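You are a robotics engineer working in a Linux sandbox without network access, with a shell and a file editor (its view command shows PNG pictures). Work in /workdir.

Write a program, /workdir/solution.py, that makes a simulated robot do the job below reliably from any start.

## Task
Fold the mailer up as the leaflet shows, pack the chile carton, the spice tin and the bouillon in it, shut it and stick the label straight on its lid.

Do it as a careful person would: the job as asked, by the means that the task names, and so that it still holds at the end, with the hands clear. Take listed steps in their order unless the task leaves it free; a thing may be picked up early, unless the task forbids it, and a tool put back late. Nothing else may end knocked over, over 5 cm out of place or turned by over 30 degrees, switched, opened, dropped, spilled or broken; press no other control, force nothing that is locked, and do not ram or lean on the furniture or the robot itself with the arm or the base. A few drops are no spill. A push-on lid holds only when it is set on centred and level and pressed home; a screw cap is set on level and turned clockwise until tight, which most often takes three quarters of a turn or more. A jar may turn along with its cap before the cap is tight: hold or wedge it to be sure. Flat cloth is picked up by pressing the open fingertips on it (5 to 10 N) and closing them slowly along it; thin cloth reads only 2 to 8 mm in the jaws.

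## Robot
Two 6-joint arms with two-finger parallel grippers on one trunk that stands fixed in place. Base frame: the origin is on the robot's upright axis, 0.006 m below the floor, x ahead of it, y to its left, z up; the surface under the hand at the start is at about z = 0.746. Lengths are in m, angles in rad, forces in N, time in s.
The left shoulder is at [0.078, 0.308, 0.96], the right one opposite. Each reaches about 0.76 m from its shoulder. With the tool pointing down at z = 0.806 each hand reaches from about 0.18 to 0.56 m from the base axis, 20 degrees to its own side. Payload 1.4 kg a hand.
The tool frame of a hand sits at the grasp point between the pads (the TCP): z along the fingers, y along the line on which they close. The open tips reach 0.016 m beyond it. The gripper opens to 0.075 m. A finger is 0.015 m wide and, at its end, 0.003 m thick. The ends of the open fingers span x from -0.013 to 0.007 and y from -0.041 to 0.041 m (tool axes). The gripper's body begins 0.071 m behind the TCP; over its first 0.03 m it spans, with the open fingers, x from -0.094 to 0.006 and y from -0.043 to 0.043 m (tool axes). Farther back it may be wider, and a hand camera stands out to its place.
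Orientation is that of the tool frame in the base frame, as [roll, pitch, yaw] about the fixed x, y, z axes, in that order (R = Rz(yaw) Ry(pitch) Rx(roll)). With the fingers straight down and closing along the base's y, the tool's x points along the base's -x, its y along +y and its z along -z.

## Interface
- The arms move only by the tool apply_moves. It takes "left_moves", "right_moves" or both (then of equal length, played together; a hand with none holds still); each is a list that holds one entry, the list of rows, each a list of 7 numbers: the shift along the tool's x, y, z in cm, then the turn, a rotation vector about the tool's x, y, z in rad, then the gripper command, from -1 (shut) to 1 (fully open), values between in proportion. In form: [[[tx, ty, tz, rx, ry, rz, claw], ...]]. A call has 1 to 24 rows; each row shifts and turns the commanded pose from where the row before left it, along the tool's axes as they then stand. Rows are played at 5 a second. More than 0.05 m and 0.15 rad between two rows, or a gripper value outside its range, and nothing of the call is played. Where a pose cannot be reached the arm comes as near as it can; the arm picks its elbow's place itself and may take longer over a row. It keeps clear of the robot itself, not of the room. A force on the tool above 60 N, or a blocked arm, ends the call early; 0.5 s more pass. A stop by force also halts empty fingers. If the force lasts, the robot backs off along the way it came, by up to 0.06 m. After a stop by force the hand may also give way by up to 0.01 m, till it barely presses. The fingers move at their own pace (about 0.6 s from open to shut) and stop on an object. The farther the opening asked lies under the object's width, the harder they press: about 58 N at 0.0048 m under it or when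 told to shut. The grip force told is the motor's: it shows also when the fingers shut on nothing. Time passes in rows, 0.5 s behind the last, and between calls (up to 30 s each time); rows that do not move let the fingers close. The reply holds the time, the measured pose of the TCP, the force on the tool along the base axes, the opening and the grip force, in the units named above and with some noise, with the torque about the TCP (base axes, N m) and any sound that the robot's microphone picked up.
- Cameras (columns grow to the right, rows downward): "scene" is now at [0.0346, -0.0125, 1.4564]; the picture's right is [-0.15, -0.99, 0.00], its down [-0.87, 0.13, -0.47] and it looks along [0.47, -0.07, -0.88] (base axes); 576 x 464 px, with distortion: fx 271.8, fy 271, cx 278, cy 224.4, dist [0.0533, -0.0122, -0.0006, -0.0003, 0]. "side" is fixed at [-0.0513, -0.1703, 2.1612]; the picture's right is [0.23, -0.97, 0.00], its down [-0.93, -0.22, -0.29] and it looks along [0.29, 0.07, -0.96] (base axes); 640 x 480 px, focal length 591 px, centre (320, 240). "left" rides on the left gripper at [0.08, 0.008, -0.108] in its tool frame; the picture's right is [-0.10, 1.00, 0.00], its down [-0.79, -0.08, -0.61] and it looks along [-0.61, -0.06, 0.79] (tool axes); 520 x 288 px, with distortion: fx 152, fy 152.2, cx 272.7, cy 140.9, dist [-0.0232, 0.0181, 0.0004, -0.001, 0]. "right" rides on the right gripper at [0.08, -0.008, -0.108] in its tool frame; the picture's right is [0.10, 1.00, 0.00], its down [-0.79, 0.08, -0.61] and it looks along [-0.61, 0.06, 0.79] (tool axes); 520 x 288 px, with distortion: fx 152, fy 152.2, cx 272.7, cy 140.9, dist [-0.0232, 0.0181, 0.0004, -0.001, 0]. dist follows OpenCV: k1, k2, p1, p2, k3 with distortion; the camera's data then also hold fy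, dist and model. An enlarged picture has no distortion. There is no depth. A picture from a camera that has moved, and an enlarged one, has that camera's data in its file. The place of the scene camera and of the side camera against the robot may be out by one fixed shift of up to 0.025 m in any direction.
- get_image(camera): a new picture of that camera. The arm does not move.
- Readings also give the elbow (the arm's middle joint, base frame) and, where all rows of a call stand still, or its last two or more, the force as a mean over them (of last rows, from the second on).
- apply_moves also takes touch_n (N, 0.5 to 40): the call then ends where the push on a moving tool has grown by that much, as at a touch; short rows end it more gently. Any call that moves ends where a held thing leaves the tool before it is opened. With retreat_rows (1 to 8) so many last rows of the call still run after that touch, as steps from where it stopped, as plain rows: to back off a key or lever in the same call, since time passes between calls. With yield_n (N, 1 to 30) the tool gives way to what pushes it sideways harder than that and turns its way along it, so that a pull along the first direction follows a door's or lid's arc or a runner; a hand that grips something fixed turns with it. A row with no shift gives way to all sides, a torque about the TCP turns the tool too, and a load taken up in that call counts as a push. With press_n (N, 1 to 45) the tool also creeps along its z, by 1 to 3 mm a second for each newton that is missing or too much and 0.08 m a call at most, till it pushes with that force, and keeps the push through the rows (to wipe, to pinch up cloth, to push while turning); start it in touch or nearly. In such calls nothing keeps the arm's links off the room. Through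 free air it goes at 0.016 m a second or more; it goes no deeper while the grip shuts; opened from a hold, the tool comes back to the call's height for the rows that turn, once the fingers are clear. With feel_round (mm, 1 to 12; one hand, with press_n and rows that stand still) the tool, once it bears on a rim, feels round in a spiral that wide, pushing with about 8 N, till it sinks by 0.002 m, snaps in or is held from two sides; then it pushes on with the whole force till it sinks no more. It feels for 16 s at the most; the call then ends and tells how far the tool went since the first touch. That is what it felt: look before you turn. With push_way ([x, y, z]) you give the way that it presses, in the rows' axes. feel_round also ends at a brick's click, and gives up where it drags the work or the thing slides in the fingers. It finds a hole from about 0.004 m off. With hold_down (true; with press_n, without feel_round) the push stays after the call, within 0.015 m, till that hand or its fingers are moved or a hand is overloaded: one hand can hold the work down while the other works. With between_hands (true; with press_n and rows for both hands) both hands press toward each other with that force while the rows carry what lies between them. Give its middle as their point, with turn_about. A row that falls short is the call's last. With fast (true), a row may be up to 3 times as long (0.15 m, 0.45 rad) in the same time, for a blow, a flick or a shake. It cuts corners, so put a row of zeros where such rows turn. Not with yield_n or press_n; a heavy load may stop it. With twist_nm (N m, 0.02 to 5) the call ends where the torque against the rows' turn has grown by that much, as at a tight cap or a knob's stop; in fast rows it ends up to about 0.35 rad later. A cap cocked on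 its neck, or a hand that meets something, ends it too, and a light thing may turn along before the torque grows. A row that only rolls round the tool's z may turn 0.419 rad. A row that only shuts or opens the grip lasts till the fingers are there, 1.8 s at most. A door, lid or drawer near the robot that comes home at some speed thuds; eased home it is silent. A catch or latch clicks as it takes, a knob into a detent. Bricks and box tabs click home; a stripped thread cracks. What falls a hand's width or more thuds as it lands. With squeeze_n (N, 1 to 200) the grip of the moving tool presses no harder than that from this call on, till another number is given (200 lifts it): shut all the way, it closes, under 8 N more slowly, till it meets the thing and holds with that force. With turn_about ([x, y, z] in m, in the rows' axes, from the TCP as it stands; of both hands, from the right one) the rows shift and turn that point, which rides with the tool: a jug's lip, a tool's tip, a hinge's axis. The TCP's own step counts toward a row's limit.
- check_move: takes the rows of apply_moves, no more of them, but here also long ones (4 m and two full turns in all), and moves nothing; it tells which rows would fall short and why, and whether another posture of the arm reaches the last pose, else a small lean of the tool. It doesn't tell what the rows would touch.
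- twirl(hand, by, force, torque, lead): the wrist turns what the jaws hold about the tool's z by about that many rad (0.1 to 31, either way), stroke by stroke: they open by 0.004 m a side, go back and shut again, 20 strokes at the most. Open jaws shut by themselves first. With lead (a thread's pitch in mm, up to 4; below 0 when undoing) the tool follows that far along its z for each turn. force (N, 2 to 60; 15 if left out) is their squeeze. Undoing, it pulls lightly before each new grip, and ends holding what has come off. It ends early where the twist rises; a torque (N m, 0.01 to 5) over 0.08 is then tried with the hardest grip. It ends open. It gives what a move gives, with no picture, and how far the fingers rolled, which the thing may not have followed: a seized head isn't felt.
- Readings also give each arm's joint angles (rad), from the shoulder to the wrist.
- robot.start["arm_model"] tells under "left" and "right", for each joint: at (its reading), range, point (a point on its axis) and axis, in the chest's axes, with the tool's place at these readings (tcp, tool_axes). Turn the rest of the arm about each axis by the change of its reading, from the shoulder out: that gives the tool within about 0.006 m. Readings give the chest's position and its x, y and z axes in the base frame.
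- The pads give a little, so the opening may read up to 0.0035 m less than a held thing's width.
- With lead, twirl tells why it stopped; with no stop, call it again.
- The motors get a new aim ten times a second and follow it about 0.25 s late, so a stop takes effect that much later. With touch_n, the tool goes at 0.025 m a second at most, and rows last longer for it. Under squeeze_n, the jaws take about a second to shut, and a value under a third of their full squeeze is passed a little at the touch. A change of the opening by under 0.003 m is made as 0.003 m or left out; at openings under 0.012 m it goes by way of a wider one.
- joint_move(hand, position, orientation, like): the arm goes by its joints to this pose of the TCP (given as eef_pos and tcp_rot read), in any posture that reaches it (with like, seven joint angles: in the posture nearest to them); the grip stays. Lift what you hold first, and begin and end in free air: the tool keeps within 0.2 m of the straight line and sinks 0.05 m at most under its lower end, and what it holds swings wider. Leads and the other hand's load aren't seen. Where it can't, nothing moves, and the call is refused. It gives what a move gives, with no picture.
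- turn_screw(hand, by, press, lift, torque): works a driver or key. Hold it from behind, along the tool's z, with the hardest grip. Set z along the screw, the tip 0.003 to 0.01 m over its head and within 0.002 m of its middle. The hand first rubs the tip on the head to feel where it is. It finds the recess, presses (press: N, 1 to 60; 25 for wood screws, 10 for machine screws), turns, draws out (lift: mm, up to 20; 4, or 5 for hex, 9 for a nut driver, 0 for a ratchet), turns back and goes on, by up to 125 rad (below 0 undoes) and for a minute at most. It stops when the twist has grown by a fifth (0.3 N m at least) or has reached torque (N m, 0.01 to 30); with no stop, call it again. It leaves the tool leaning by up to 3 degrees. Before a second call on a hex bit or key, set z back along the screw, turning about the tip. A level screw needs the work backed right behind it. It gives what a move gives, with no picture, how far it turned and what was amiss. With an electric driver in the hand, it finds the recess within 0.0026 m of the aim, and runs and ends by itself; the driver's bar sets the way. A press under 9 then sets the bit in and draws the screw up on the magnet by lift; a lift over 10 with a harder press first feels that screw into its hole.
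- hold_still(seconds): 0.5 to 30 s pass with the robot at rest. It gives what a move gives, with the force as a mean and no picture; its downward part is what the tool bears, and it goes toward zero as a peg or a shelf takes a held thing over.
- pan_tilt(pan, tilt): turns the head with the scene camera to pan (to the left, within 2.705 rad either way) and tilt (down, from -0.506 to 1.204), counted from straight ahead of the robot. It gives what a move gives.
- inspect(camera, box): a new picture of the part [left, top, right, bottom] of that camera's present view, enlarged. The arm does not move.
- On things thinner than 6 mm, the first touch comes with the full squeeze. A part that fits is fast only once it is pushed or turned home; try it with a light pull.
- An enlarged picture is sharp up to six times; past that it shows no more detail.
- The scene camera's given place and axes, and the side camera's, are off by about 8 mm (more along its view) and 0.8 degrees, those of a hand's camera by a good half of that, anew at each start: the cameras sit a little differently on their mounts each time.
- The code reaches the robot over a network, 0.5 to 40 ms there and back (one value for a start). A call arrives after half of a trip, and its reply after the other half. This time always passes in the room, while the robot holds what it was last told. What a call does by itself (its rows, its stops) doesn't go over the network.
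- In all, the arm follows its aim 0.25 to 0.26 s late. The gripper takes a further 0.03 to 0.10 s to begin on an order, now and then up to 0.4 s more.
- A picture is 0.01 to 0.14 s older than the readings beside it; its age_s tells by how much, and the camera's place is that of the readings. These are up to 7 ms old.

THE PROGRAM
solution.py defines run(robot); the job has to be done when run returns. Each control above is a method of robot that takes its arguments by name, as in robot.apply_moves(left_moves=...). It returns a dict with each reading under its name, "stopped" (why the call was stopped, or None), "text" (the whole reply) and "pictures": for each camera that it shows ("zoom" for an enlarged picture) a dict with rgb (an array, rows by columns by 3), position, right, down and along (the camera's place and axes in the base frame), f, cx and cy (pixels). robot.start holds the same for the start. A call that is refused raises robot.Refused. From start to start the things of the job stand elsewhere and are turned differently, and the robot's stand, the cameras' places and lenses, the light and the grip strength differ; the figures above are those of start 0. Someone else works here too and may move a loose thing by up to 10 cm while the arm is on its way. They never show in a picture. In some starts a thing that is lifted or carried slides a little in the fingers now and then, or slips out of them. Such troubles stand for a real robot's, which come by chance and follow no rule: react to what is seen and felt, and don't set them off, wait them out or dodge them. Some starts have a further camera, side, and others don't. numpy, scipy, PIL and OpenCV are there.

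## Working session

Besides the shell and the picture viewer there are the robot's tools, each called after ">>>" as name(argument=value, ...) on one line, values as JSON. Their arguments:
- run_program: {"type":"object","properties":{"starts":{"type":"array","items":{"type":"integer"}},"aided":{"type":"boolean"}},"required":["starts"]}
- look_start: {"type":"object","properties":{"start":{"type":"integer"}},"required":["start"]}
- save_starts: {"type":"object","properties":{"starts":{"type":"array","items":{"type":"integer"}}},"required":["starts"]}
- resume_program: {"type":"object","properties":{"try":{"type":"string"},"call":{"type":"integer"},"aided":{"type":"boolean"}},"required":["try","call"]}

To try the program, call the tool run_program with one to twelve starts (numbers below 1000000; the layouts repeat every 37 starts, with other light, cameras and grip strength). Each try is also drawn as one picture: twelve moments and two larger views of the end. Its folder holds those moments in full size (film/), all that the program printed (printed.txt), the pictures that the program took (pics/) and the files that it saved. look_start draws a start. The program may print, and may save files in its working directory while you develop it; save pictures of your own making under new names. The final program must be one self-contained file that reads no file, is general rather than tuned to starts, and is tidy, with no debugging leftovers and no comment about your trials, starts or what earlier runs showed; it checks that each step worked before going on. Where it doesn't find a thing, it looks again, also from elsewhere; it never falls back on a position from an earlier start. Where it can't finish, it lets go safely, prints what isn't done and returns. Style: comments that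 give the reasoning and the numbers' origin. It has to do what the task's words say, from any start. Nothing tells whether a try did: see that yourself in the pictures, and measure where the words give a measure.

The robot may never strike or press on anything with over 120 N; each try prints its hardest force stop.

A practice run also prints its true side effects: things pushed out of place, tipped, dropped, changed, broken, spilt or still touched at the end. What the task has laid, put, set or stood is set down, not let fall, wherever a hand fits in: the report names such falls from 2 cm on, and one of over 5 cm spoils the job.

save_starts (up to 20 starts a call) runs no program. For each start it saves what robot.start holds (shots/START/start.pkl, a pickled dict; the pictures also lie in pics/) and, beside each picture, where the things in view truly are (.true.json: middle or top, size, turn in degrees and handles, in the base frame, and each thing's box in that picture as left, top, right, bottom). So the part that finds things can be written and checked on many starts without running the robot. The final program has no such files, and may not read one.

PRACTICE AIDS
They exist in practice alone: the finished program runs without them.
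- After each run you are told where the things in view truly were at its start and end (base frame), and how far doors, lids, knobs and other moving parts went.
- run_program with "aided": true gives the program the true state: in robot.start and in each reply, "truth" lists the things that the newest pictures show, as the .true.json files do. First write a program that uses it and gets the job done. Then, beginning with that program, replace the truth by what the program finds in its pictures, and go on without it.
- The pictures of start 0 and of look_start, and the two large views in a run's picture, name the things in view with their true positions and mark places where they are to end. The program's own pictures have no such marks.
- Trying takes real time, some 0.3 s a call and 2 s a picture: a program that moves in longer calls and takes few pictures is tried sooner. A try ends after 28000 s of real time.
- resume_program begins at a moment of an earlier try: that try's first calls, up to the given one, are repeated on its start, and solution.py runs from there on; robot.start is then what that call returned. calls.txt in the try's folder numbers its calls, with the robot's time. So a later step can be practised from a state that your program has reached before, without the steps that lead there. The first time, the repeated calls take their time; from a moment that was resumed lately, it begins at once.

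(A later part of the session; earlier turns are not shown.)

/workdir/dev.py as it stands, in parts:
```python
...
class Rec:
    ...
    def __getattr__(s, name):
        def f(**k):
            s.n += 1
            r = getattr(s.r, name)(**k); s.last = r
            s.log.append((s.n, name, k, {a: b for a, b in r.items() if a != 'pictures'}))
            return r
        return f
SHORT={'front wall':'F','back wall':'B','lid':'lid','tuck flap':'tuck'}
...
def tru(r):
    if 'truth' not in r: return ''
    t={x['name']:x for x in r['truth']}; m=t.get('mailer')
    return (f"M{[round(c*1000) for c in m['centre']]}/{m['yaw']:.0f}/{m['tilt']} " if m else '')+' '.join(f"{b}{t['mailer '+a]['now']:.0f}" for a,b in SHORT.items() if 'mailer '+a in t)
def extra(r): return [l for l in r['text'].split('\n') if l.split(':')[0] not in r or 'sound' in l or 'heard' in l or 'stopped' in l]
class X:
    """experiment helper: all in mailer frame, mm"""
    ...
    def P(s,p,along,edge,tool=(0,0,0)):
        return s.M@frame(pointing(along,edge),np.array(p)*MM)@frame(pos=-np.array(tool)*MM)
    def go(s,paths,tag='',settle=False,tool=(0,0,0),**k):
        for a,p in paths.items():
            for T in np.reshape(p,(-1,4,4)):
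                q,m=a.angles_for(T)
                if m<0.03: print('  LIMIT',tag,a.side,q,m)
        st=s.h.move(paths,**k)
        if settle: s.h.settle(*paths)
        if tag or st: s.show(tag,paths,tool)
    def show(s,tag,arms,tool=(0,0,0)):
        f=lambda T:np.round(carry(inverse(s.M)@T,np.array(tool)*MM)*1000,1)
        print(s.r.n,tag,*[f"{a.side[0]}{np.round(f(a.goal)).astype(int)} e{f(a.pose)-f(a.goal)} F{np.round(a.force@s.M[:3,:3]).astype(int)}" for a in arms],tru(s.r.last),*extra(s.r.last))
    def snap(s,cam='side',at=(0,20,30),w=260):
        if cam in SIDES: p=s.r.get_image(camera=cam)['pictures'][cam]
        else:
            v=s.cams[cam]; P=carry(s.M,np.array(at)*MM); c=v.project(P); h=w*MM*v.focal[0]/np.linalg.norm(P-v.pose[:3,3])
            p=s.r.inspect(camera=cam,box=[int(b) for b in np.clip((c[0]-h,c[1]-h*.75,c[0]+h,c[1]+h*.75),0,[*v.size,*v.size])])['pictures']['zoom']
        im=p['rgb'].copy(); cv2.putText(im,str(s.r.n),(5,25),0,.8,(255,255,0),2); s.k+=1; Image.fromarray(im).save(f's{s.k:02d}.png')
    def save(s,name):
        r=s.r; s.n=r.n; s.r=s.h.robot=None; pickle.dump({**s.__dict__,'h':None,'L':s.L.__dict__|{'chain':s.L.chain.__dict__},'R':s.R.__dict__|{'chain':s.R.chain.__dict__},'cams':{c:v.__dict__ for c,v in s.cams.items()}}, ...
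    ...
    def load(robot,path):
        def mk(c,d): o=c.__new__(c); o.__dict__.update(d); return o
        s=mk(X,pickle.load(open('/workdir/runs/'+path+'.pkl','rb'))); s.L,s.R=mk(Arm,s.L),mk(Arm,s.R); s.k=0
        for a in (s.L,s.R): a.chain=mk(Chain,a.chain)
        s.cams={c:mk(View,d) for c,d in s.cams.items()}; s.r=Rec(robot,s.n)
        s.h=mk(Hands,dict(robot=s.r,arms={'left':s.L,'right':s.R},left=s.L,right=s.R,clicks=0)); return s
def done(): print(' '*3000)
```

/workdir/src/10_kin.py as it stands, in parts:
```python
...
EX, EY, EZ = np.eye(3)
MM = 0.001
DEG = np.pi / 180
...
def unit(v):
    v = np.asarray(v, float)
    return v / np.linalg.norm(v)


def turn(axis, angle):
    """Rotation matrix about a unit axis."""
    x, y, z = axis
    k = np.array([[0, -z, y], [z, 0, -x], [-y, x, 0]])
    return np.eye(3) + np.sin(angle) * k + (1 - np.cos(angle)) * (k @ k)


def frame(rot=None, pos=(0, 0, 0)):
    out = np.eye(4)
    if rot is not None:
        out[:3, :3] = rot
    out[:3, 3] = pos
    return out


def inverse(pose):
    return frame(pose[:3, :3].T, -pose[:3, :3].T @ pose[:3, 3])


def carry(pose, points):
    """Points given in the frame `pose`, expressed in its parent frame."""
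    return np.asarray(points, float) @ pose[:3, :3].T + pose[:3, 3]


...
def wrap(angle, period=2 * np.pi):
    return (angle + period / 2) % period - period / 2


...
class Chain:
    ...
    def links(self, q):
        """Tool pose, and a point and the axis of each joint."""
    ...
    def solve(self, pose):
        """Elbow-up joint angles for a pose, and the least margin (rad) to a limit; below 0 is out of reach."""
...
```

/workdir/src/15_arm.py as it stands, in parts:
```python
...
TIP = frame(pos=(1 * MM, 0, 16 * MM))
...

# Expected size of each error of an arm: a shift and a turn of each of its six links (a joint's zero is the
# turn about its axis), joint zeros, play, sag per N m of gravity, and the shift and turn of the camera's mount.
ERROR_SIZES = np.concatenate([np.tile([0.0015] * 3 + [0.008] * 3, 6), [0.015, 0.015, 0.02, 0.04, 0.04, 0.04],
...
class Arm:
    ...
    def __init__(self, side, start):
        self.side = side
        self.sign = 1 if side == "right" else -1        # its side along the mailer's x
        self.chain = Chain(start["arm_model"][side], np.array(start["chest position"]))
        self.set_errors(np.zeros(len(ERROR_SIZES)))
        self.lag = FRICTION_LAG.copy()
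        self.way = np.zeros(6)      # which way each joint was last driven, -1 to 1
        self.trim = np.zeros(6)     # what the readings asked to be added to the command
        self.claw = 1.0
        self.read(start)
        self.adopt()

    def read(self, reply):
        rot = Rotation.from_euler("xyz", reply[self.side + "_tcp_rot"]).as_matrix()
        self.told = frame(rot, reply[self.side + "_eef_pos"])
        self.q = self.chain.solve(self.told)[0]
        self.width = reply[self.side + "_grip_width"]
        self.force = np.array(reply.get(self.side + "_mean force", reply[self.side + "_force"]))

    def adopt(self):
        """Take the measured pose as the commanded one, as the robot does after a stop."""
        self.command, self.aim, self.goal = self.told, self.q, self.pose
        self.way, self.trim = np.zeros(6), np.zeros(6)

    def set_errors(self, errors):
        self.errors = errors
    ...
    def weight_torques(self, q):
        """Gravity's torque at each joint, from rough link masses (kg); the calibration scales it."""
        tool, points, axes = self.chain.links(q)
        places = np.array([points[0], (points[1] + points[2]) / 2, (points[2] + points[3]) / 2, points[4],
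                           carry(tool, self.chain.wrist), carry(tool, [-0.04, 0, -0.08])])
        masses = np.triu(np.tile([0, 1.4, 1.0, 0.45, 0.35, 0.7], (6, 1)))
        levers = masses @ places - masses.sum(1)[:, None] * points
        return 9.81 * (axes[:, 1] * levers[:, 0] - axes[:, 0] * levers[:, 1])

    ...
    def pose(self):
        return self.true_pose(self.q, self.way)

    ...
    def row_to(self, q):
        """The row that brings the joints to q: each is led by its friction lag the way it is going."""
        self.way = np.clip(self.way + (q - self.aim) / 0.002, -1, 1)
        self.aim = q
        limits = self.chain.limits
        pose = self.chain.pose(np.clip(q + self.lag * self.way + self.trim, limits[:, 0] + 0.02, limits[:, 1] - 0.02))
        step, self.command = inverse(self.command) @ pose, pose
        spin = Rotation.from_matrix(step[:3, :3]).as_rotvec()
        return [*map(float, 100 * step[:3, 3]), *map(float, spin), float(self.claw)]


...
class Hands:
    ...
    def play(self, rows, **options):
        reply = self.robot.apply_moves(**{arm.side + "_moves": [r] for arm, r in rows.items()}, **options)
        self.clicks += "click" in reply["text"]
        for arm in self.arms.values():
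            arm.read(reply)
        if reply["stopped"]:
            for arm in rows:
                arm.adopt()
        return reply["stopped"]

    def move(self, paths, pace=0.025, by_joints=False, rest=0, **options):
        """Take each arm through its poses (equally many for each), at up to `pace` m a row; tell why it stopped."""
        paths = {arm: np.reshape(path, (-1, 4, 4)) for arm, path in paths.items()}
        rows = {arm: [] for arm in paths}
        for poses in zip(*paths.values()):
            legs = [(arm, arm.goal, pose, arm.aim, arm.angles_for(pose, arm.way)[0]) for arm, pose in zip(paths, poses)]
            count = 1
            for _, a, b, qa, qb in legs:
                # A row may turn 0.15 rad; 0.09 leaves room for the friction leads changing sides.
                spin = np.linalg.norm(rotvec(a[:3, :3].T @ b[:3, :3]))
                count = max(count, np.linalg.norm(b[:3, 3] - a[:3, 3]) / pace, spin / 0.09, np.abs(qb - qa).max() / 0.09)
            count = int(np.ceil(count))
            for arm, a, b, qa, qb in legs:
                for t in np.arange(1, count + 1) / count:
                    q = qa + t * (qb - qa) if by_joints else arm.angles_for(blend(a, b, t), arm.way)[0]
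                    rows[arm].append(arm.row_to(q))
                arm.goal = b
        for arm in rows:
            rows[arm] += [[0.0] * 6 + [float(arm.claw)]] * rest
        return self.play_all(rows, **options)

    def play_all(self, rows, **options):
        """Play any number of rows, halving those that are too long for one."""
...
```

>>> run_program(starts=[6], aided=true)

```text
start 6: the program ran to its end; ended at 133 s after 51 calls; force stops 0; side effects: kit box is still touched; picture: runs/007_start6/film.png
truly, at the start (base frame, m): mailer middle [0.342, -0.028, 0.736], turned -97.0 degrees; chile carton middle [0.58, 0.225, 0.744], turned 132.0 degrees; mailer inside top [0.346, -0.029, 0.738], turned -97.0 degrees; spice tin middle [0.355, 0.407, 0.743], turned 123.0 degrees; bouillon middle [0.559, -0.257, 0.743], turned -155.0 degrees; label middle [0.518, -0.376, 0.81], turned -121.0 degrees; label feeder middle [0.547, -0.393, 0.772], turned -121.0 degrees; mailer right inner wall middle [0.317, -0.231, 0.736], turned to 0.0 degrees (shut 90.0, open 0.0); mailer right wall top middle [0.321, -0.197, 0.736], turned to 0.0 degrees (shut 90.0, open 0.0); mailer left inner wall middle [0.368, 0.174, 0.736], turned to 0.0 degrees (shut 90.0, open 0.0); mailer right outer wall middle [0.325, -0.162, 0.736], turned to 0.0 degrees (shut 90.0, open 0.0); mailer right back ear middle [0.422, -0.169, 0.736], turned to 0.0 degrees (shut 90.0, open 0.0); mailer left wall top middle [0.363, 0.14, 0.736], turned to 0.0 degrees (shut 90.0, open 0.0); mailer right front ear middle [0.23, -0.145, 0.736], turned to -0.0 degrees (shut 90.0, open 0.0)
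truly, at the end (base frame, m): mailer middle [0.352, -0.02, 0.736], turned -97.0 degrees; chile carton middle [0.58, 0.225, 0.744], turned 132.0 degrees; mailer inside top [0.356, -0.02, 0.738], turned -97.0 degrees; spice tin middle [0.355, 0.407, 0.743], turned 123.0 degrees; bouillon middle [0.559, -0.257, 0.743], turned -155.0 degrees; label middle [0.518, -0.376, 0.81], turned -121.0 degrees; mailer back wall middle [0.45, -0.032, 0.736], turned to 0.0 degrees (shut 90.0, open 0.0); mailer right front ear middle [0.24, -0.137, 0.736], turned to 0.0 degrees (shut 90.0, open 0.0); mailer right outer wall middle [0.336, -0.154, 0.736], turned to 0.0 degrees (shut 90.0, open 0.0); mailer right wall top middle [0.331, -0.188, 0.736], turned to -0.0 degrees (shut 90.0, open 0.0); mailer left outer wall middle [0.369, 0.114, 0.736], turned to 0.0 degrees (shut 90.0, open 0.0); mailer right inner wall middle [0.327, -0.222, 0.736], turned to 0.0 degrees (shut 90.0, open 0.0); mailer left back ear middle [0.464, 0.097, 0.736], turned to 0.0 degrees (shut 90.0, open 0.0); mailer front wall middle [0.255, -0.008, 0.736], turned to 0.0 degrees (shut 90.0, open 0.0); mailer left wall top middle [0.373, 0.149, 0.736], turned to 0.0 degrees (shut 90.0, open 0.0); mailer left front ear middle [0.272, 0.121, 0.736], turned to 0.0 degrees (shut 90.0, open 0.0)
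truly, parts that move: mailer right inner wall turns from 90 (shut) to 0 (open) degrees: 0 at the start, 0 to 0 on the way, 0 at the end; mailer right wall top turns from 90 (shut) to 0 (open) degrees: 0 at the start, 0 to 0 on the way, -0 at the end; mailer left inner wall turns from 90 (shut) to 0 (open) degrees: 0 at the start, 0 to 0 on the way, 0 at the end; mailer right outer wall turns from 90 (shut) to 0 (open) degrees: 0 at the start, 0 to 0 on the way, 0 at the end; mailer right back ear turns from 90 (shut) to 0 (open) degrees: 0 at the start, 0 to 0 on the way, 0 at the end; mailer left wall top turns from 90 (shut) to 0 (open) degrees: 0 at the start, 0 to 0 on the way, 0 at the end; mailer right front ear turns from 90 (shut) to 0 (open) degrees: -0 at the start, -0 to -0 on the way, 0 at the end; mailer left outer wall turns from 90 (shut) to 0 (open) degrees: 0 at the start, 0 to 0.1 on the way, 0 at the end
```

```bash
cd /workdir; ./last | sed 's/ Lfe.*//'
```

```text
runs/007_start6
[(array([-3., -7., -1., -4., -5., 1.]), array([ 1. , 1. , 1. , -1. , -0.8534, 1. ]), array([0., 0., 0., 0., 0., 0.]))]
[(array([ 2., -5., -5., 6., 4., 0.]), array([-1. , -1. , 1. , -1. , -0.8534, 1. ]), array([ 0., 0., 0., -4., -5., 0.]))]
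[(array([-3., 1., -1., 1., -1., 0.]), array([ 1., -1., -1., 1., 1., 1.]), array([ 0., -5., 0., 0., 0., 0.]))]
[(array([ 1., 1., -1., 2., -2., 0.]), array([-1., -1., -1., 1., 1., 1.]), array([ 0., -5., 0., 0., 0., 0.]))]
[(array([-3., -1., -2., 3., 1., -1.]), array([ 1., 1., -1., 1., -1., 1.]), array([ 0., 0., -1., 2., 0., 0.]))]
[(array([ 1., -3., -0., -1., 1., 3.]), array([-1., 1., -1., 1., -1., -1.]), array([ 0., 0., -3., 5., 0., 0.]))]
9 press l[-70 0 -8] e[ 0.2 -0.2 11.8] F[-2 -1 11] r[70 0 -8] e[ 0.1 -1.8 11.3] F[ 3 -1 14] M[342, -28, 736]/-97/0 F0 B0
10 drag l[-70 0 -8] e[ 22. -28.5 11.5] F[ 3 -7 8] r[70 0 -8] e[ 31.2 -66.3 10. ] F[ 6 -10 15] M[343, -28, 736]/-97/0 B0
11 ease l[-70 0 -1] e[ 12.5 -16.7 4.8] F[ 0 -1 -1] r[70 0 -1] e[ 29.6 -63.5 3.7] F[ 5 -6 9] M[345, -27, 736]/-97/0 F0 B0 Lbe0 Lo0 Lt0 Li0 Rfe0 Rbe0 Ro0 Rt-0
12 up l[-70 0 20] e[ 1.1 -0.6 -2.8] F[ 1 0 -2] r[70 0 30] e[-1.6 -2. -1.2] F[ 0 0 -1] M[352, -19, 736]/-97/0 B-0 lid-0
True
[ 0.3606 -0.0806 0.738 ] -78.13795191502798
CHECKPOINT placed 14
20 low r[ 60 -137 8] e[-3.1 9.1 25.8] F[-1 1 -1] M[352, -19, 736]/-97/0 F0 B-0
21 table r[ 60 -137 -4] e[-3.1 9.1 37.9] F[1 1 0] M[352, -19, 736]/-97/0 F0 B-0
22 push r[ 60 -123 32] e[-7.5 16.9 40.7] F[-1 0 -2] M[352, -19, 736]/-97/0 F0 B0
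23 a30 r[ 60 -117 29] e[-7.9 17.6 41.9] F[-1 -1 -2] M[352, -19, 736]/-97/0 F0 B0
24 a45 r[ 60 -108 41] e[-6.9 17.1 41. ] F[ 0 0 -2] M[352, -19, 736]/-97/0 F0 B0
25 fold r[ 60 -95 40] e[-4.9 12.1 36.6] F[ 0 -1 0] M[352, -19, 736]/-97/0 F0 B0
26 free r[ 60 -145 40] e[-7.1 19. 43. ] F[ 0 3 -1] M[352, -19, 736]/-97/0 F0 B0
 later M[352, -19, 736]/-97/0 F0 B0
29 fold r[ 60 -68 40] e[-4.8 12.5 37. ] F[ 0 -3 0] M[352, -19, 736]/-97/0 F0 B0 Lbe0 Lo0 Lt0 Rfe0 Rbe0 Ro0 Rt-0 Ri0
30 free r[ 60 -145 40] e[-7.5 18.7 44.2] F[0 2 0] M[352, -19, 736]/-97/0 F0 B0
 later M[352, -19, 736]/-97/0 F0 B0
33 fold r[ 60 -45 40] e[-4.9 12.1 37.5] F[ 0 -2 0] M[352, -19, 736]/-97/0 F0 B0 Lbe0 Lo0 Lt0 Rfe0 Rbe0 Ro0 Rt-0 Ri0
34 free r[ 60 -145 40] e[-7.3 19.8 44.3] F[0 1 0] M[352, -19, 736]/-97/0 F0 B0
 later M[352, -19, 736]/-97/0 F0 B0
37 fold r[ 60 -10 35] e[-4.3 12.4 37.4] F[ 0 -2 0] M[352, -19, 736]/-97/0 F0 B0 Lbe0 Lo0 Lt0 Rfe0 Rbe0 Ro0 Rt-0 Ri0
38 free r[ 60 -145 40] e[-7.6 19.5 44.5] F[-1 2 0] M[352, -19, 736]/-97/0 F0 B0
 later M[352, -19, 736]/-97/0 F0 B0
41 fold r[ 60 -10 15] e[-4.1 10.9 38.5] F[-1 1 2] M[352, -19, 736]/-97/0 F0 B0 Lbe0 Lo0 Lt0 Rfe0 Rbe0 Ro0 Rt-0 Ri0
42 free r[ 60 -145 40] e[-6.1 19.9 43.4] F[0 2 0] M[352, -19, 736]/-97/0 F0 B0
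 later M[352, -20, 736]/-97/0 F0 B0
45 fold r[ 60 -10 0] e[-5.1 9.6 39. ] F[-1 0 1] M[352, -20, 736]/-97/0 F0 B0 Lbe0 Lo0 Lt0 Rfe0 Rbe0 Ro0 Rt-0 Ri0
46 free r[ 60 -145 40] e[-5.9 20. 42.5] F[-1 2 0] M[352, -20, 736]/-97/0 F0 B0
 later M[352, -20, 736]/-97/0 F0 B0
 later M[352, -20, 736]/-97/0 F0 B0
CHECKPOINT front 51
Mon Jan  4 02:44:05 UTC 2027
```

View /workdir/tmp/a.png

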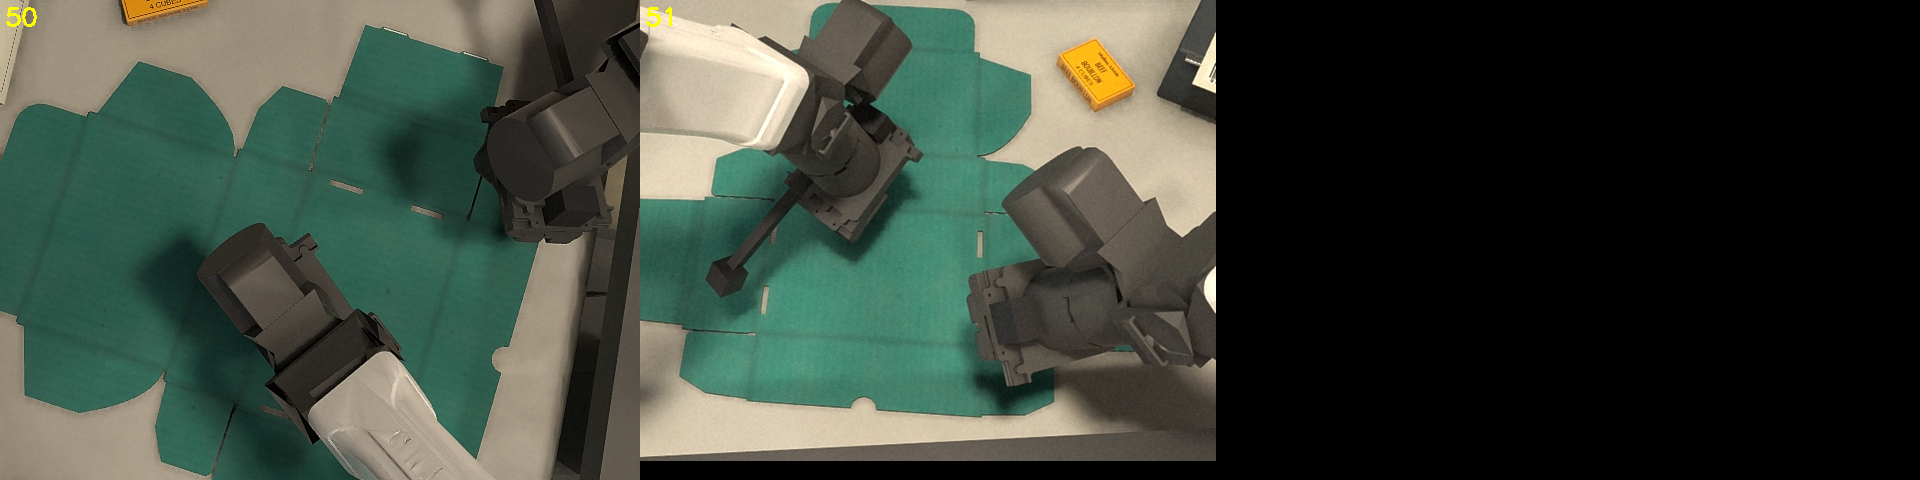

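```bash
cd /workdir; python3 - <<'E'
s=open('dev.py').read()
s=s.replace("""            s.log.append((s.n, name, k, {a: b for a, b in r.items() if a != 'pictures'}))
""","""            e=extra(r)
            if e and name not in ('get_image','inspect'): print('  !!',s.n,name,*e)
""")
s=s.replace("""def extra(r): return [l for l in r['text'].split('\\n') if l.split(':')[0] not in r or 'sound' in l or 'heard' in l or 'stopped' in l]""",
"""def extra(r): return [l for l in r['text'].split('\\n') if not l.startswith(('time:','left_','right_','chest ','head pan','stops so far')) and 'joints allow' not in l]""")
s=s.replace(",*extra(s.r.last))",")")
open('dev.py','w').write(s)
E
cat > exp/e3.py <<'E'
def run(robot):
    x=X.load(robot,'007_start6/placed'); L,R,P=x.L,x.R,x.P
    hl=lambda p:P(p,(.4,.1,-1),(-1,-.6,0))
    hr=lambda p:P(p,(-.1,0,-1),(1,-.6,0))
    M=x.M; x.M=frame(turn(EZ,-np.pi/2),[.35,-.02,x.M[2,3]])
    x.go({L:hl((-80,0,20)),R:hr((110,0,20))},'a')
    D=[]
    for d in [(0,0,-10),(0,0,-25),(25,0,-25),(-25,0,-25),(0,25,-25),(0,-25,-25),(0,0,-35),(20,20,-30),(-20,20,-30),(0,0,-20),(0,0,-5)]:
        x.go({L:hl(np.add((-80,0,0),d)),R:hr(np.add((110,0,0),d))},'k',pace=.01,rest=2)
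        for a in (L,R): D.append((a.side,a.q,a.chain.solve(a.command)[0],a.force,x.r.last[a.side+'_torque'],a.chain.links(a.q)))
    pickle.dump(D,open('k.pkl','wb'))
    x.go({L:hl((-80,0,20)),R:hr((110,0,30))},'a')
    x.M=M
    f=lambda p,tilt=20:P(p,(-.25,np.sin(tilt*DEG),-np.cos(tilt*DEG)),(1,0,0))
    x.go({L:hl((-60,35,20)),R:f((60,-137,30))},'b',by_joints=True); print(R.goal[:3,3],R.q,R.aim,carry(R.goal,[.087,0,-.135]))
    x.go({R:f((60,-137,8))},'low')
    x.go({R:f((60,-60,60))},'c')
    T=R.chain.pose(R.aim)
    r=x.r.joint_move(hand='right',position=list(T[:3,3]),orientation=list(Rotation.from_matrix(T[:3,:3]).as_euler('xyz'))); R.read(r); R.command=T; R.way*=0; x.show('jm',[R])
    x.go({R:f((80,-30,80))},'d',rest=2)
    x.go({R:f((60,-60,60))},'e',rest=2)
    done()
E
./mk exp/e3.py
```

```text
(no output)
```

>>> resume_program(try="007_start6", call=14, aided=true)

```text
start 6: the program ran to its end; ended at 48 s after 19 calls; force stops 0; side effects: none; picture: runs/008_start6/film.png
truly, at the start (base frame, m): mailer middle [0.342, -0.028, 0.736], turned -97.0 degrees; chile carton middle [0.58, 0.225, 0.744], turned 132.0 degrees; mailer inside top [0.346, -0.029, 0.738], turned -97.0 degrees; spice tin middle [0.355, 0.407, 0.743], turned 123.0 degrees; bouillon middle [0.559, -0.257, 0.743], turned -155.0 degrees; label middle [0.518, -0.376, 0.81], turned -121.0 degrees; label feeder middle [0.547, -0.393, 0.772], turned -121.0 degrees; mailer right inner wall middle [0.317, -0.231, 0.736], turned to 0.0 degrees (shut 90.0, open 0.0); mailer right wall top middle [0.321, -0.197, 0.736], turned to 0.0 degrees (shut 90.0, open 0.0); mailer left inner wall middle [0.368, 0.174, 0.736], turned to 0.0 degrees (shut 90.0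, open 0.0); mailer right outer wall middle [0.325, -0.162, 0.736], turned to 0.0 degrees (shut 90.0, open 0.0); mailer right back ear middle [0.422, -0.169, 0.736], turned to 0.0 degrees (shut 90.0, open 0.0); mailer left wall top middle [0.363, 0.14, 0.736], turned to 0.0 degrees (shut 90.0, open 0.0); mailer right front ear middle [0.23, -0.145, 0.736], turned to -0.0 degrees (shut 90.0, open 0.0)
truly, at the end (base frame, m): mailer middle [0.352, -0.019, 0.736], turned -97.0 degrees; chile carton middle [0.58, 0.225, 0.744], turned 132.0 degrees; mailer inside top [0.356, -0.02, 0.738], turned -97.0 degrees; spice tin middle [0.355, 0.407, 0.743], turned 123.0 degrees; bouillon middle [0.559, -0.257, 0.743], turned -155.0 degrees; label middle [0.518, -0.376, 0.81], turned -121.0 degrees; mailer right outer wall middle [0.335, -0.153, 0.736], turned to -0.0 degrees (shut 90.0, open 0.0); mailer back wall middle [0.449, -0.031, 0.736], turned to 0.0 degrees (shut 90.0, open 0.0); mailer right wall top middle [0.331, -0.188, 0.736], turned to 0.0 degrees (shut 90.0, open 0.0); mailer right inner wall middle [0.327, -0.222, 0.736], turned to 0.0 degrees (shut 90.0, open 0.0); mailer right front ear middle [0.24, -0.136, 0.736], turned to 0.0 degrees (shut 90.0, open 0.0); mailer left outer wall middle [0.368, 0.115, 0.736], turned to 0.0 degrees (shut 90.0, open 0.0); mailer left back ear middle [0.464, 0.098, 0.736], turned to 0.0 degrees (shut 90.0, open 0.0); mailer front wall middle [0.255, -0.007, 0.736], turned to 0.0 degrees (shut 90.0, open 0.0); mailer right back ear middle [0.432, -0.16, 0.736], turned to 0.0 degrees (shut 90.0, open 0.0); mailer left wall top middle [0.373, 0.149, 0.736], turned to 0.0 degrees (shut 90.0, open 0.0)
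truly, parts that move: mailer right inner wall turns from 90 (shut) to 0 (open) degrees: 0 at the start, 0 to 0 on the way, 0 at the end; mailer right wall top turns from 90 (shut) to 0 (open) degrees: 0 at the start, 0 to 0 on the way, 0 at the end; mailer left inner wall turns from 90 (shut) to 0 (open) degrees: 0 at the start, 0 to 0 on the way, 0 at the end; mailer right outer wall turns from 90 (shut) to 0 (open) degrees: 0 at the start, 0 to 0 on the way, -0 at the end; mailer right back ear turns from 90 (shut) to 0 (open) degrees: 0 at the start, 0 to 0 on the way, 0 at the end; mailer left wall top turns from 90 (shut) to 0 (open) degrees: 0 at the start, 0 to 0 on the way, 0 at the end; mailer right front ear turns from 90 (shut) to 0 (open) degrees: -0 at the start, -0 to -0 on the way, 0 at the end; mailer left outer wall turns from 90 (shut) to 0 (open) degrees: 0 at the start, 0 to 0.1 on the way, 0 at the end
```

```bash
cd /workdir; W=500 ./last | sed 's/ F0.*//'; cat > tmp/t.py <<'E'
from u import *
D=pickle.load(open(sorted(glob.glob('runs/*/k.pkl'))[-1],'rb'))
for s in ('left','right'):
    E=[];TQ=[]
    for sd,q,qc,F,tq,(T,P,A) in D:
        if sd==s: TQ.append([a@(np.cross(T[:3,3]-p,F)+tq) for a,p in zip(A,P)]); E.append(q-qc)
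    E=np.array(E);TQ=np.array(TQ)
    for j in range(6):
        k=np.polyfit(E[:,j],TQ[:,j],1); print(s,j,k,np.std(TQ[:,j]-np.polyval(k,E[:,j])).round(3),np.ptp(E[:,j]).round(3))
E
python3 tmp/t.py
```

```text
runs/008_start6
15 a l[-80 0 20] e[-2.1 -1.7 -1.3] F[ 2 3 -2] r[110 0 20] e[-0.4 -0.5 -1. ] F[-1 3 -1] M[352, -19, 736]/-97/0 Lfe0 Lbe0 Lo0 Lt0 Li0 Rfe0 Rbe0 Ro0 Rt0 Ri0
16 k l[-80 0 -10] e[-2.3 -1.4 13.7] F[-3 -2 14] r[110 0 -10] e[ 2.5 -1.9 11.7] F[ 0 -1 10] M[352, -19, 736]/-97/0 Lfe0 Lbe0 Lo0 Lt0 Li0 Rfe0 Rbe0 Ro-0 Rt0 Ri0
17 k l[-80 0 -25] e[-2. -1.1 27.7] F[-7 -6 27] r[110 0 -25] e[ 2.4 -2. 25.7] F[ 2 -3 21] M[352, -19, 736]/-97/0 Lfe0 Lbe0 Lo0 Lt0 Li0 Rfe0 Rbe0 Ro-0 Rt0 Ri0
18 k l[-55 0 -25] e[-24.9 -1.7 27.4] F[-11 -5 27] r[135 0 -25] e[-19.7 -1. 25.9] F[-4 -1 15] M[352, -19, 736]/-97/0 Lfe0 Lbe0 Lo0 Lt0 Li0 Rfe0 Rbe0 Ro-0 Rt0 Ri0
19 k l[-105 0 -25] e[20.5 -0.2 28. ] F[-1 -3 16] r[ 85 0 -25] e[25.2 -1.8 25.8] F[ 5 -2 18] M[352, -19, 736]/-97/0 Lfe0 Lbe0 Lo0 Lt0 Li0 Rfe0 Rbe0 Ro0 Rt0 Ri0
20 k l[-80 25 -25] e[ -2.2 -24.5 27.5] F[-7 -6 24] r[110 25 -25] e[ 3. -24.5 25.5] F[ 1 -5 18] M[352, -19, 736]/-97/0 Lfe0 Lbe0 Lo0 Lt0 Li0 Rfe0 Rbe0 Ro-0 Rt0 Ri0
21 k l[-80 -25 -25] e[-1.3 22.4 28.2] F[-6 0 18] r[110 -25 -25] e[ 1.6 21.4 26. ] F[ 1 2 15] M[352, -19, 736]/-97/0 Lfe0 Lbe0 Lo0 Lt0 Li0 Rfe0 Rbe0 Ro-0 Rt0 Ri0
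22 k l[-80 0 -35] e[-1.1 -2. 36.5] F[-9 -7 32] r[110 0 -35] e[ 2.3 -0.8 35. ] F[ 1 -4 25] M[352, -19, 736]/-97/0 Lfe0 Lbe0 Lo0 Lt0 Li0 Rfe0 Rbe0 Ro-0 Rt0 Ri0
23 k l[-60 20 -30] e[-20.6 -20.2 31.9] F[-10 -6 30] r[130 20 -30] e[-15.3 -19.5 30.4] F[-2 -5 21] M[352, -19, 736]/-97/0 Lfe0 Lbe0 Lo0 Lt0 Li0 Rfe0 Rbe0 Ro-0 Rt0 Ri0
24 k l[-100 20 -30] e[ 16. -19.1 32.7] F[-1 -4 20] r[ 90 20 -30] e[ 20.9 -20.6 30.6] F[ 4 -5 20] M[352, -19, 736]/-97/0 Lfe0 Lbe0 Lo0 Lt0 Li0 Rfe0 Rbe0 Ro0 Rt0 Ri0
25 k l[-80 0 -20] e[-2. -0.6 23.1] F[-4 -1 17] r[110 0 -20] e[ 3.1 -1.5 20.9] F[-1 0 12] M[352, -19, 736]/-97/0 Lfe0 Lbe0 Lo0 Lt0 Li0 Rfe0 Rbe0 Ro-0 Rt0 Ri0
26 k l[-80 0 -5] e[-1.7 -0.9 9.1] F[-2 -1 6] r[110 0 -5] e[ 2.7 -1. 7.5] F[-1 -1 4] M[352, -19, 736]/-97/0 Lfe0 Lbe0 Lo0 Lt0 Li0 Rfe0 Rbe0 Ro-0 Rt0 Ri0
27 a l[-80 0 20] e[0.5 1.9 1.5] F[ 0 0 -2] r[110 0 30] e[1.9 2.3 1.5] F[ 0 0 -1] M[352, -19, 736]/-97/0 Lfe0 Lbe0 Lo0 Lt0 Li0 Rfe0 Rbe0 Ro-0 Rt0 Ri0
 !! 28 apply_moves right hand out of reach, approached as far as the arm can: row 11 (row 11: the arm would meet the robot's body; short by 0.007 m and 0.052 rad)
28 b l[-60 35 20] e[-1. 3. 1.3] F[-3 -1 1] r[ 60 -137 30] e[1.5 4.7 0.9] F[-1 1 0] M[352, -19, 736]/-97/0
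[ 0.2388 -0.1674 0.768 ] [ 0.7819 -0.0527 2.8362 -0.068 1.5098 -0.9642] [ 0.8011 -0.08 2.8882 -0.1208 1.5141 -0.9922] [ 0.2261 -0.2898 0.8712]
 !! 29 apply_moves right hand out of reach, approached as far as the arm can: row 1 (row 1: the arm would meet the robot's body; short by 0.017 m and 0.035 rad)
29 low r[ 60 -137 8] e[ 0. 7.8 24.2] F[ 0 2 -1] M[352, -19, 736]/-97/0
30 c r[ 60 -60 60] e[-3.5 16.5 32.1] F[ 0 -2 1] M[352, -19, 736]/-97/0
31 jm r[ 60 -60 60] e[ 3.4 -4.8 0.5] F[1 0 2] M[352, -19, 736]/-97/0
32 d r[ 80 -30 80] e[ 0.2 -1.1 -1.7] F[ 0 -2 0] M[352, -19, 736]/-97/0
33 e r[ 60 -60 60] e[ 0.9 -1.2 0.8] F[ 0 2 -1] M[352, -19, 736]/-97/0
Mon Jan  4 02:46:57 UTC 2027
left 0 [52.8913 -0.1591] 0.191 0.042
left 1 [55.7045 -1.9618] 0.602 0.115
left 2 [58.7689 -0.3889] 0.18 0.032
left 3 [16.0296 -0.5853] 0.352 0.177
left 4 [11.4113  0.0608] 0.173 0.129
left 5 [7.4077 0.0661] 0.057 0.074
right 0 [54.8334  0.1421] 0.109 0.044
right 1 [44.1767 -2.0324] 0.694 0.106
right 2 [60.4164 -0.3973] 0.228 0.04
right 3 [16.7766 -0.6635] 0.317 0.153
right 4 [12.69  -0.091] 0.116 0.132
right 5 [7.0182 0.0673] 0.048 0.066
```

```bash
cd /workdir
python3 - <<'E'
s=open('src/15_arm.py').read()
s=s.replace('''
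# Expected size of each error''','''STIFFNESS = np.array([55, 55, 60, 16, 12, 7])       # N m a rad, from the force readings when pressing on the table

# Expected size of each error''',1)
s=s.replace('''        self.way, self.trim = np.zeros(6), np.zeros(6)

    def set''','''        self.way, self.trim, self.push = np.zeros(6), np.zeros(6), np.zeros(3)

    def set''')
s=s.replace('''        self.claw = 1.0
''','''        self.push = np.zeros(3)     # the force (N) that the fingertips are to exert
        self.claw = 1.0
''')
s=s.replace('''        limits = self.chain.limits
        pose = self.chain.pose(np.clip(q + self.lag * self.way + self.trim, limits[:, 0] + 0.02, limits[:, 1] - 0.02))
''','''        tool, points, axes = self.chain.links(q)
        torques = np.cross(axes, (tool @ TIP)[:3, 3] - points) @ self.push
        lead = self.lag * self.way + self.trim + torques / STIFFNESS
        pose = self.chain.pose(np.clip(q + lead, *(self.chain.limits + (0.02, -0.02)).T))
''')
s=s.replace('''    def move(self, paths, pace=0.025, by_joints=False, rest=0, **options):''','''    def move(self, paths, pace=0.025, by_joints=False, rest=0, **options):''')
s=s.replace('''                arm.adopt()
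        return reply["stopped"]
''','''                arm.adopt()
        short = [arm for arm in rows if arm.side + " hand out of reach" in reply["text"]]
        for arm in short:
            self.restate(arm)
        return reply["stopped"] or ("out of reach" if short else None)

    def restate(self, arm):
        """After a row that fell short the robot's commanded pose is unknown: give it outright."""
        angles = Rotation.from_matrix(arm.told[:3, :3]).as_euler("xyz")
        arm.adopt()
        try:
            arm.read(self.robot.joint_move(hand=arm.side, position=arm.told[:3, 3].tolist(), orientation=angles.tolist()))
        except self.robot.Refused:
            pass

    def press(self, forces, rows=3):
        """Build up or let off the force (N, base axes) that each arm exerts where it stands."""
        before = {arm: arm.push for arm in forces}
        steps = {arm: [] for arm in forces}
        for t in np.arange(1, rows + 1) / rows:
            for arm, force in forces.items():
                arm.push = (1 - t) * before[arm] + t * np.asarray(force)
                steps[arm].append(arm.row_to(arm.aim))
        return self.play_all(steps)
''')
open('src/15_arm.py','w').write(s)
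s=open('dev.py').read()
s=s.replace('''    def save(s,name):''','''    def sync(s):
        def TM(r):
            t={x['name']:x for x in r['truth']}; c=np.array(t['mailer']['centre']); a=[t['mailer']['yaw']*DEG]
            for n,o in (('right outer wall',0),('left outer wall',np.pi),('back wall',-np.pi/2),('front wall',np.pi/2)):
                if 'mailer '+n in t: d=t['mailer '+n]['pivot']-c; a.append(a[0]+wrap(np.arctan2(d[1],d[0])+o-a[0]))
            return frame(turn(EZ,np.mean(a)),c)
        s.M=pickle.load(open('/workdir/tmp/cal6.pkl','rb'))[0]@inverse(frame(turn(EZ,-97.2*DEG),[.342,-.028,.736]))@TM(s.r.last)
    def save(s,name):''')
s=s.replace("for a in (s.L,s.R): a.chain=mk(Chain,a.chain)","for a in (s.L,s.R): a.chain=mk(Chain,a.chain); a.__dict__.setdefault('push',np.zeros(3))")
s=s.replace("""for a,b in SHORT.items() if 'mailer '+a in t)""","""for a,b in SHORT.items() if 'mailer '+a in t and abs(t['mailer '+a]['now'])>.7)""")
open('dev.py','w').write(s)
E
cat > exp/e4.py <<'E'
def run(robot):
    x=X.load(robot,'007_start6/placed'); L,R,P=x.L,x.R,x.P; x.sync()
    hl=lambda p:P(p,(.1,0,-1),(-1,-.6,0))
    hr=lambda p:P(p,(-.1,0,-1),(1,-.6,0))
    for N,tgt in ((1.5,(.38,0)),(3,(.41,0)),(2,(.41,0))):
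        x.go({L:hl((-100,0,14)),R:hr((100,0,14))})
        x.go({L:hl((-100,0,-2)),R:hr((100,0,-2))},'down',pace=.005)
        zl,zr=[(inverse(x.M)@a.pose)[2,3]*1000 for a in (L,R)]
        x.go({L:hl((-100,0,zl)),R:hr((100,0,zr))})
        x.M=frame(turn(EZ,-np.pi/2),[*tgt,x.M[2,3]])
        G={L:hl((-100,0,zl)),R:hr((100,0,zr))}
        x.h.press({a:N*(.5*unit(G[a][:3,3]-a.goal[:3,3])-EZ) for a in G})
        x.go(G,'drag',pace=.005,rest=2)
        x.h.press({L:np.zeros(3),R:np.zeros(3)}); 
        x.go({L:hl((-100,0,20)),R:hr((100,0,20))},'up',pace=.008); x.sync()
    x.save('placed')
    f=lambda p,tilt=20:P(p,(-.25,np.sin(tilt*DEG),-np.cos(tilt*DEG)),(1,0,0),(5,0,0)); t=(5,0,0)
    x.go({L:hl((-70,40,20)),R:f((60,-137,30))},by_joints=True)
    x.go({L:hl((-70,40,1))},pace=.008); x.h.press({L:-10*EZ}); x.show('hold',[L])
    x.go({R:f((60,-137,8))},'low',tool=t)
    x.go({R:f((60,-137,-4))},'table',pace=.004,tool=t)
    z=carry(inverse(x.M)@R.pose,np.array(t)*MM)[2]*1000
    x.go({R:f((60,-123,z-1.5))},'push',pace=.003,tool=t)
    arc=lambda a,r=58:(60,-66.5-r*np.cos(a*DEG),r*np.sin(a*DEG))
    x.go({R:[f(arc(a)) for a in (10,20,30)]},'a30',pace=.004,tool=t)
    x.go({R:f(arc(45))},'a45',pace=.004,tool=t)
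    if ' F' not in tru(x.r.last): return done()
    for y,z in ((-95,40),(-68,40),(-45,40),(-25,35),(-20,15),(-20,0)):
        x.go({R:[f((60,y,max(z,35))),f((60,y,z))]},'fold',pace=.012,tool=t)
        x.go({R:[f((60,y,40)),f((60,-145,40))]},'free',pace=.02,tool=t)
        print('   later',tru(x.r.hold_still(seconds=3)))
        x.go({R:[f((60,-145,10)),f((60,-115,10)),f((60,-115,25))]})
    print('   later',tru(x.r.hold_still(seconds=20)))
    x.snap('side'); x.snap('scene')
    x.save('front')
    done()
E
./mk exp/e4.py
```

```text
(no output)
```

>>> resume_program(try="007_start6", call=14, aided=true)

```text
start 6: the program ran to its end; ended at 61 s after 33 calls; force stops 0; side effects: kit box is still touched; picture: runs/009_start6/film.png
truly, at the start (base frame, m): mailer middle [0.342, -0.028, 0.736], turned -97.0 degrees; chile carton middle [0.58, 0.225, 0.744], turned 132.0 degrees; mailer inside top [0.346, -0.029, 0.738], turned -97.0 degrees; spice tin middle [0.355, 0.407, 0.743], turned 123.0 degrees; bouillon middle [0.559, -0.257, 0.743], turned -155.0 degrees; label middle [0.518, -0.376, 0.81], turned -121.0 degrees; label feeder middle [0.547, -0.393, 0.772], turned -121.0 degrees; mailer right inner wall middle [0.317, -0.231, 0.736], turned to 0.0 degrees (shut 90.0, open 0.0); mailer right wall top middle [0.321, -0.197, 0.736], turned to 0.0 degrees (shut 90.0, open 0.0); mailer left inner wall middle [0.368, 0.174, 0.736], turned to 0.0 degrees (shut 90.0, open 0.0); mailer right outer wall middle [0.325, -0.162, 0.736], turned to 0.0 degrees (shut 90.0, open 0.0); mailer right back ear middle [0.422, -0.169, 0.736], turned to 0.0 degrees (shut 90.0, open 0.0); mailer left wall top middle [0.363, 0.14, 0.736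], turned to 0.0 degrees (shut 90.0, open 0.0); mailer right front ear middle [0.23, -0.145, 0.736], turned to -0.0 degrees (shut 90.0, open 0.0)
truly, at the end (base frame, m): mailer middle [0.369, -0.01, 0.736], turned -96.0 degrees; chile carton middle [0.58, 0.225, 0.744], turned 132.0 degrees; mailer inside top [0.372, -0.01, 0.738], turned -96.0 degrees; spice tin middle [0.355, 0.407, 0.743], turned 123.0 degrees; bouillon middle [0.559, -0.257, 0.743], turned -155.0 degrees; label middle [0.518, -0.376, 0.81], turned -121.0 degrees; mailer left outer wall middle [0.382, 0.125, 0.736], turned to 0.0 degrees (shut 90.0, open 0.0); mailer left back ear middle [0.478, 0.11, 0.736], turned to 0.0 degrees (shut 90.0, open 0.0); mailer front wall middle [0.271, 0.0, 0.736], turned to 0.0 degrees (shut 90.0, open 0.0); mailer right front ear middle [0.259, -0.129, 0.736], turned to 0.0 degrees (shut 90.0, open 0.0); mailer back wall middle [0.466, -0.02, 0.736], turned to 0.0 degrees (shut 90.0, open 0.0); mailer left wall top middle [0.385, 0.159, 0.736], turned to 0.0 degrees (shut 90.0, open 0.0); mailer left inner wall middle [0.389, 0.193, 0.736], turned to 0.0 degrees (shut 90.0, open 0.0); mailer right outer wall middle [0.355, -0.144, 0.736], turned to -0.0 degrees (shut 90.0, open 0.0); mailer left front ear middle [0.285, 0.129, 0.736], turned to 0.0 degrees (shut 90.0, open 0.0); mailer left lid wing middle [0.575, 0.086, 0.736], turned to 0.0 degrees (shut 90.0, open 0.0)
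truly, parts that move: mailer right inner wall turns from 90 (shut) to 0 (open) degrees: 0 at the start, 0 to 0 on the way, 0 at the end; mailer right wall top turns from 90 (shut) to 0 (open) degrees: 0 at the start, 0 to 0 on the way, 0 at the end; mailer left inner wall turns from 90 (shut) to 0 (open) degrees: 0 at the start, 0 to 0 on the way, 0 at the end; mailer right outer wall turns from 90 (shut) to 0 (open) degrees: 0 at the start, 0 to 0 on the way, -0 at the end; mailer right back ear turns from 90 (shut) to 0 (open) degrees: 0 at the start, 0 to 0 on the way, 0 at the end; mailer left wall top turns from 90 (shut) to 0 (open) degrees: 0 at the start, 0 to 0 on the way, 0 at the end; mailer right front ear turns from 90 (shut) to 0 (open) degrees: -0 at the start, -0 to -0 on the way, 0 at the end; mailer left outer wall turns from 90 (shut) to 0 (open) degrees: 0 at the start, 0 to 0 on the way, 0 at the end
```

```bash
cd /workdir; ./last
```

```text
runs/009_start6
16 down l[-100 0 -2] e[-1.7 -1.1 4.5] F[-1 -1 5] r[100 0 -2] e[ 3. -2.4 4.5] F[ 2 -1 5] M[352, -19, 736]/-97/0 
19 drag l[-100 0 2] e[-3.4 2.6 0.5] F[2 1 1] r[100 0 2] e[ 8.8 -13.2 0.2] F[ 3 -4 3] M[354, -18, 736]/-97/0 
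21 up l[-100 0 20] e[-3.1 1.8 -1.7] F[ 0 0 -1] r[100 0 20] e[ 0. -1.8 -0.8] F[-1 0 -2] M[354, -18, 736]/-97/0 
23 down l[-100 0 -2] e[-1.3 -0.6 4.8] F[-1 0 4] r[100 0 -2] e[ 1.6 -0.3 4.3] F[0 0 5] M[354, -18, 736]/-97/0 
26 drag l[-100 0 3] e[-0.4 -9.5 -0.4] F[ 1 -4 4] r[100 0 2] e[ 10.2 -26.5 0. ] F[ 2 -6 5] M[363, -13, 736]/-96/0 
28 up l[-100 0 20] e[-0.1 -0.1 -1.7] F[ 0 0 -3] r[100 0 20] e[-1.3 -4.9 -2. ] F[ 0 0 -1] M[363, -13, 736]/-96/0 
30 down l[-100 0 -2] e[-1. -1. 5.] F[-1 0 3] r[100 0 -2] e[ 1.5 -0.9 4.6] F[1 0 5] M[363, -13, 736]/-96/0 
33 drag l[-100 0 3] e[ 0. -6.4 -0.4] F[ 0 -4 4] r[100 0 3] e[ 7.6 -21.2 -0.2] F[ 2 -5 4] M[368, -10, 736]/-96/0 
35 up l[-100 0 20] e[-0.4 -0.5 -2. ] F[ 1 -1 -1] r[100 0 20] e[-1.4 -3.4 -3.2] F[-1 -1 -1] M[369, -10, 736]/-96/0 
CHECKPOINT placed 35
 !! 36 apply_moves right hand out of reach, approached as far as the arm can: row 11 (row 11: the arm would meet the robot's body; short by 0.013 m and 0.035 rad)
37 l[-70 40 20] e[-4.7 2.9 1.9] F[-2 -3 0] r[ 54 -127 30] e[-0.9 -0.4 0.5] F[-2 1 -1] M[369, -10, 736]/-96/0 
39 hold l[-70 40 1] e[-4.4 -1.9 0.2] F[ 0 3 19] M[369, -10, 736]/-96/0 
 !! 40 apply_moves right hand out of reach, approached as far as the arm can: row 1 (row 1: the arm would meet the robot's body; short by 0.022 m and 0.017 rad)
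41 low r[ 57 -125 31] e[-0.1 -0.4 -0.5] F[1 0 0] M[369, -10, 736]/-96/0 
 !! 42 apply_moves right hand out of reach, approached as far as the arm can: row 1 (row 1: the arm would meet the robot's body; short by 0.011 m and 0.017 rad)
43 table r[ 58 -125 30] e[-0.5 -0.6 -0.2] F[ 0 -1 0] M[369, -10, 736]/-96/0 
44 push r[ 60 -123 29] e[ 2.7 -0.9 -0.8] F[-3 0 -1] M[369, -10, 736]/-96/0 
 !! 45 apply_moves right hand out of reach, approached as far as the arm can: row 1 (row 1: the arm would meet the robot's body; short by 0.012 m and 0.035 rad)
46 a30 r[ 60 -123 28] e[0.4 0.5 0.2] F[-2 0 0] M[369, -10, 736]/-96/0 
47 a45 r[ 60 -108 41] e[1.8 0.7 0.3] F[ 1 0 -2] M[369, -10, 736]/-96/0 
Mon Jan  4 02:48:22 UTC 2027
```

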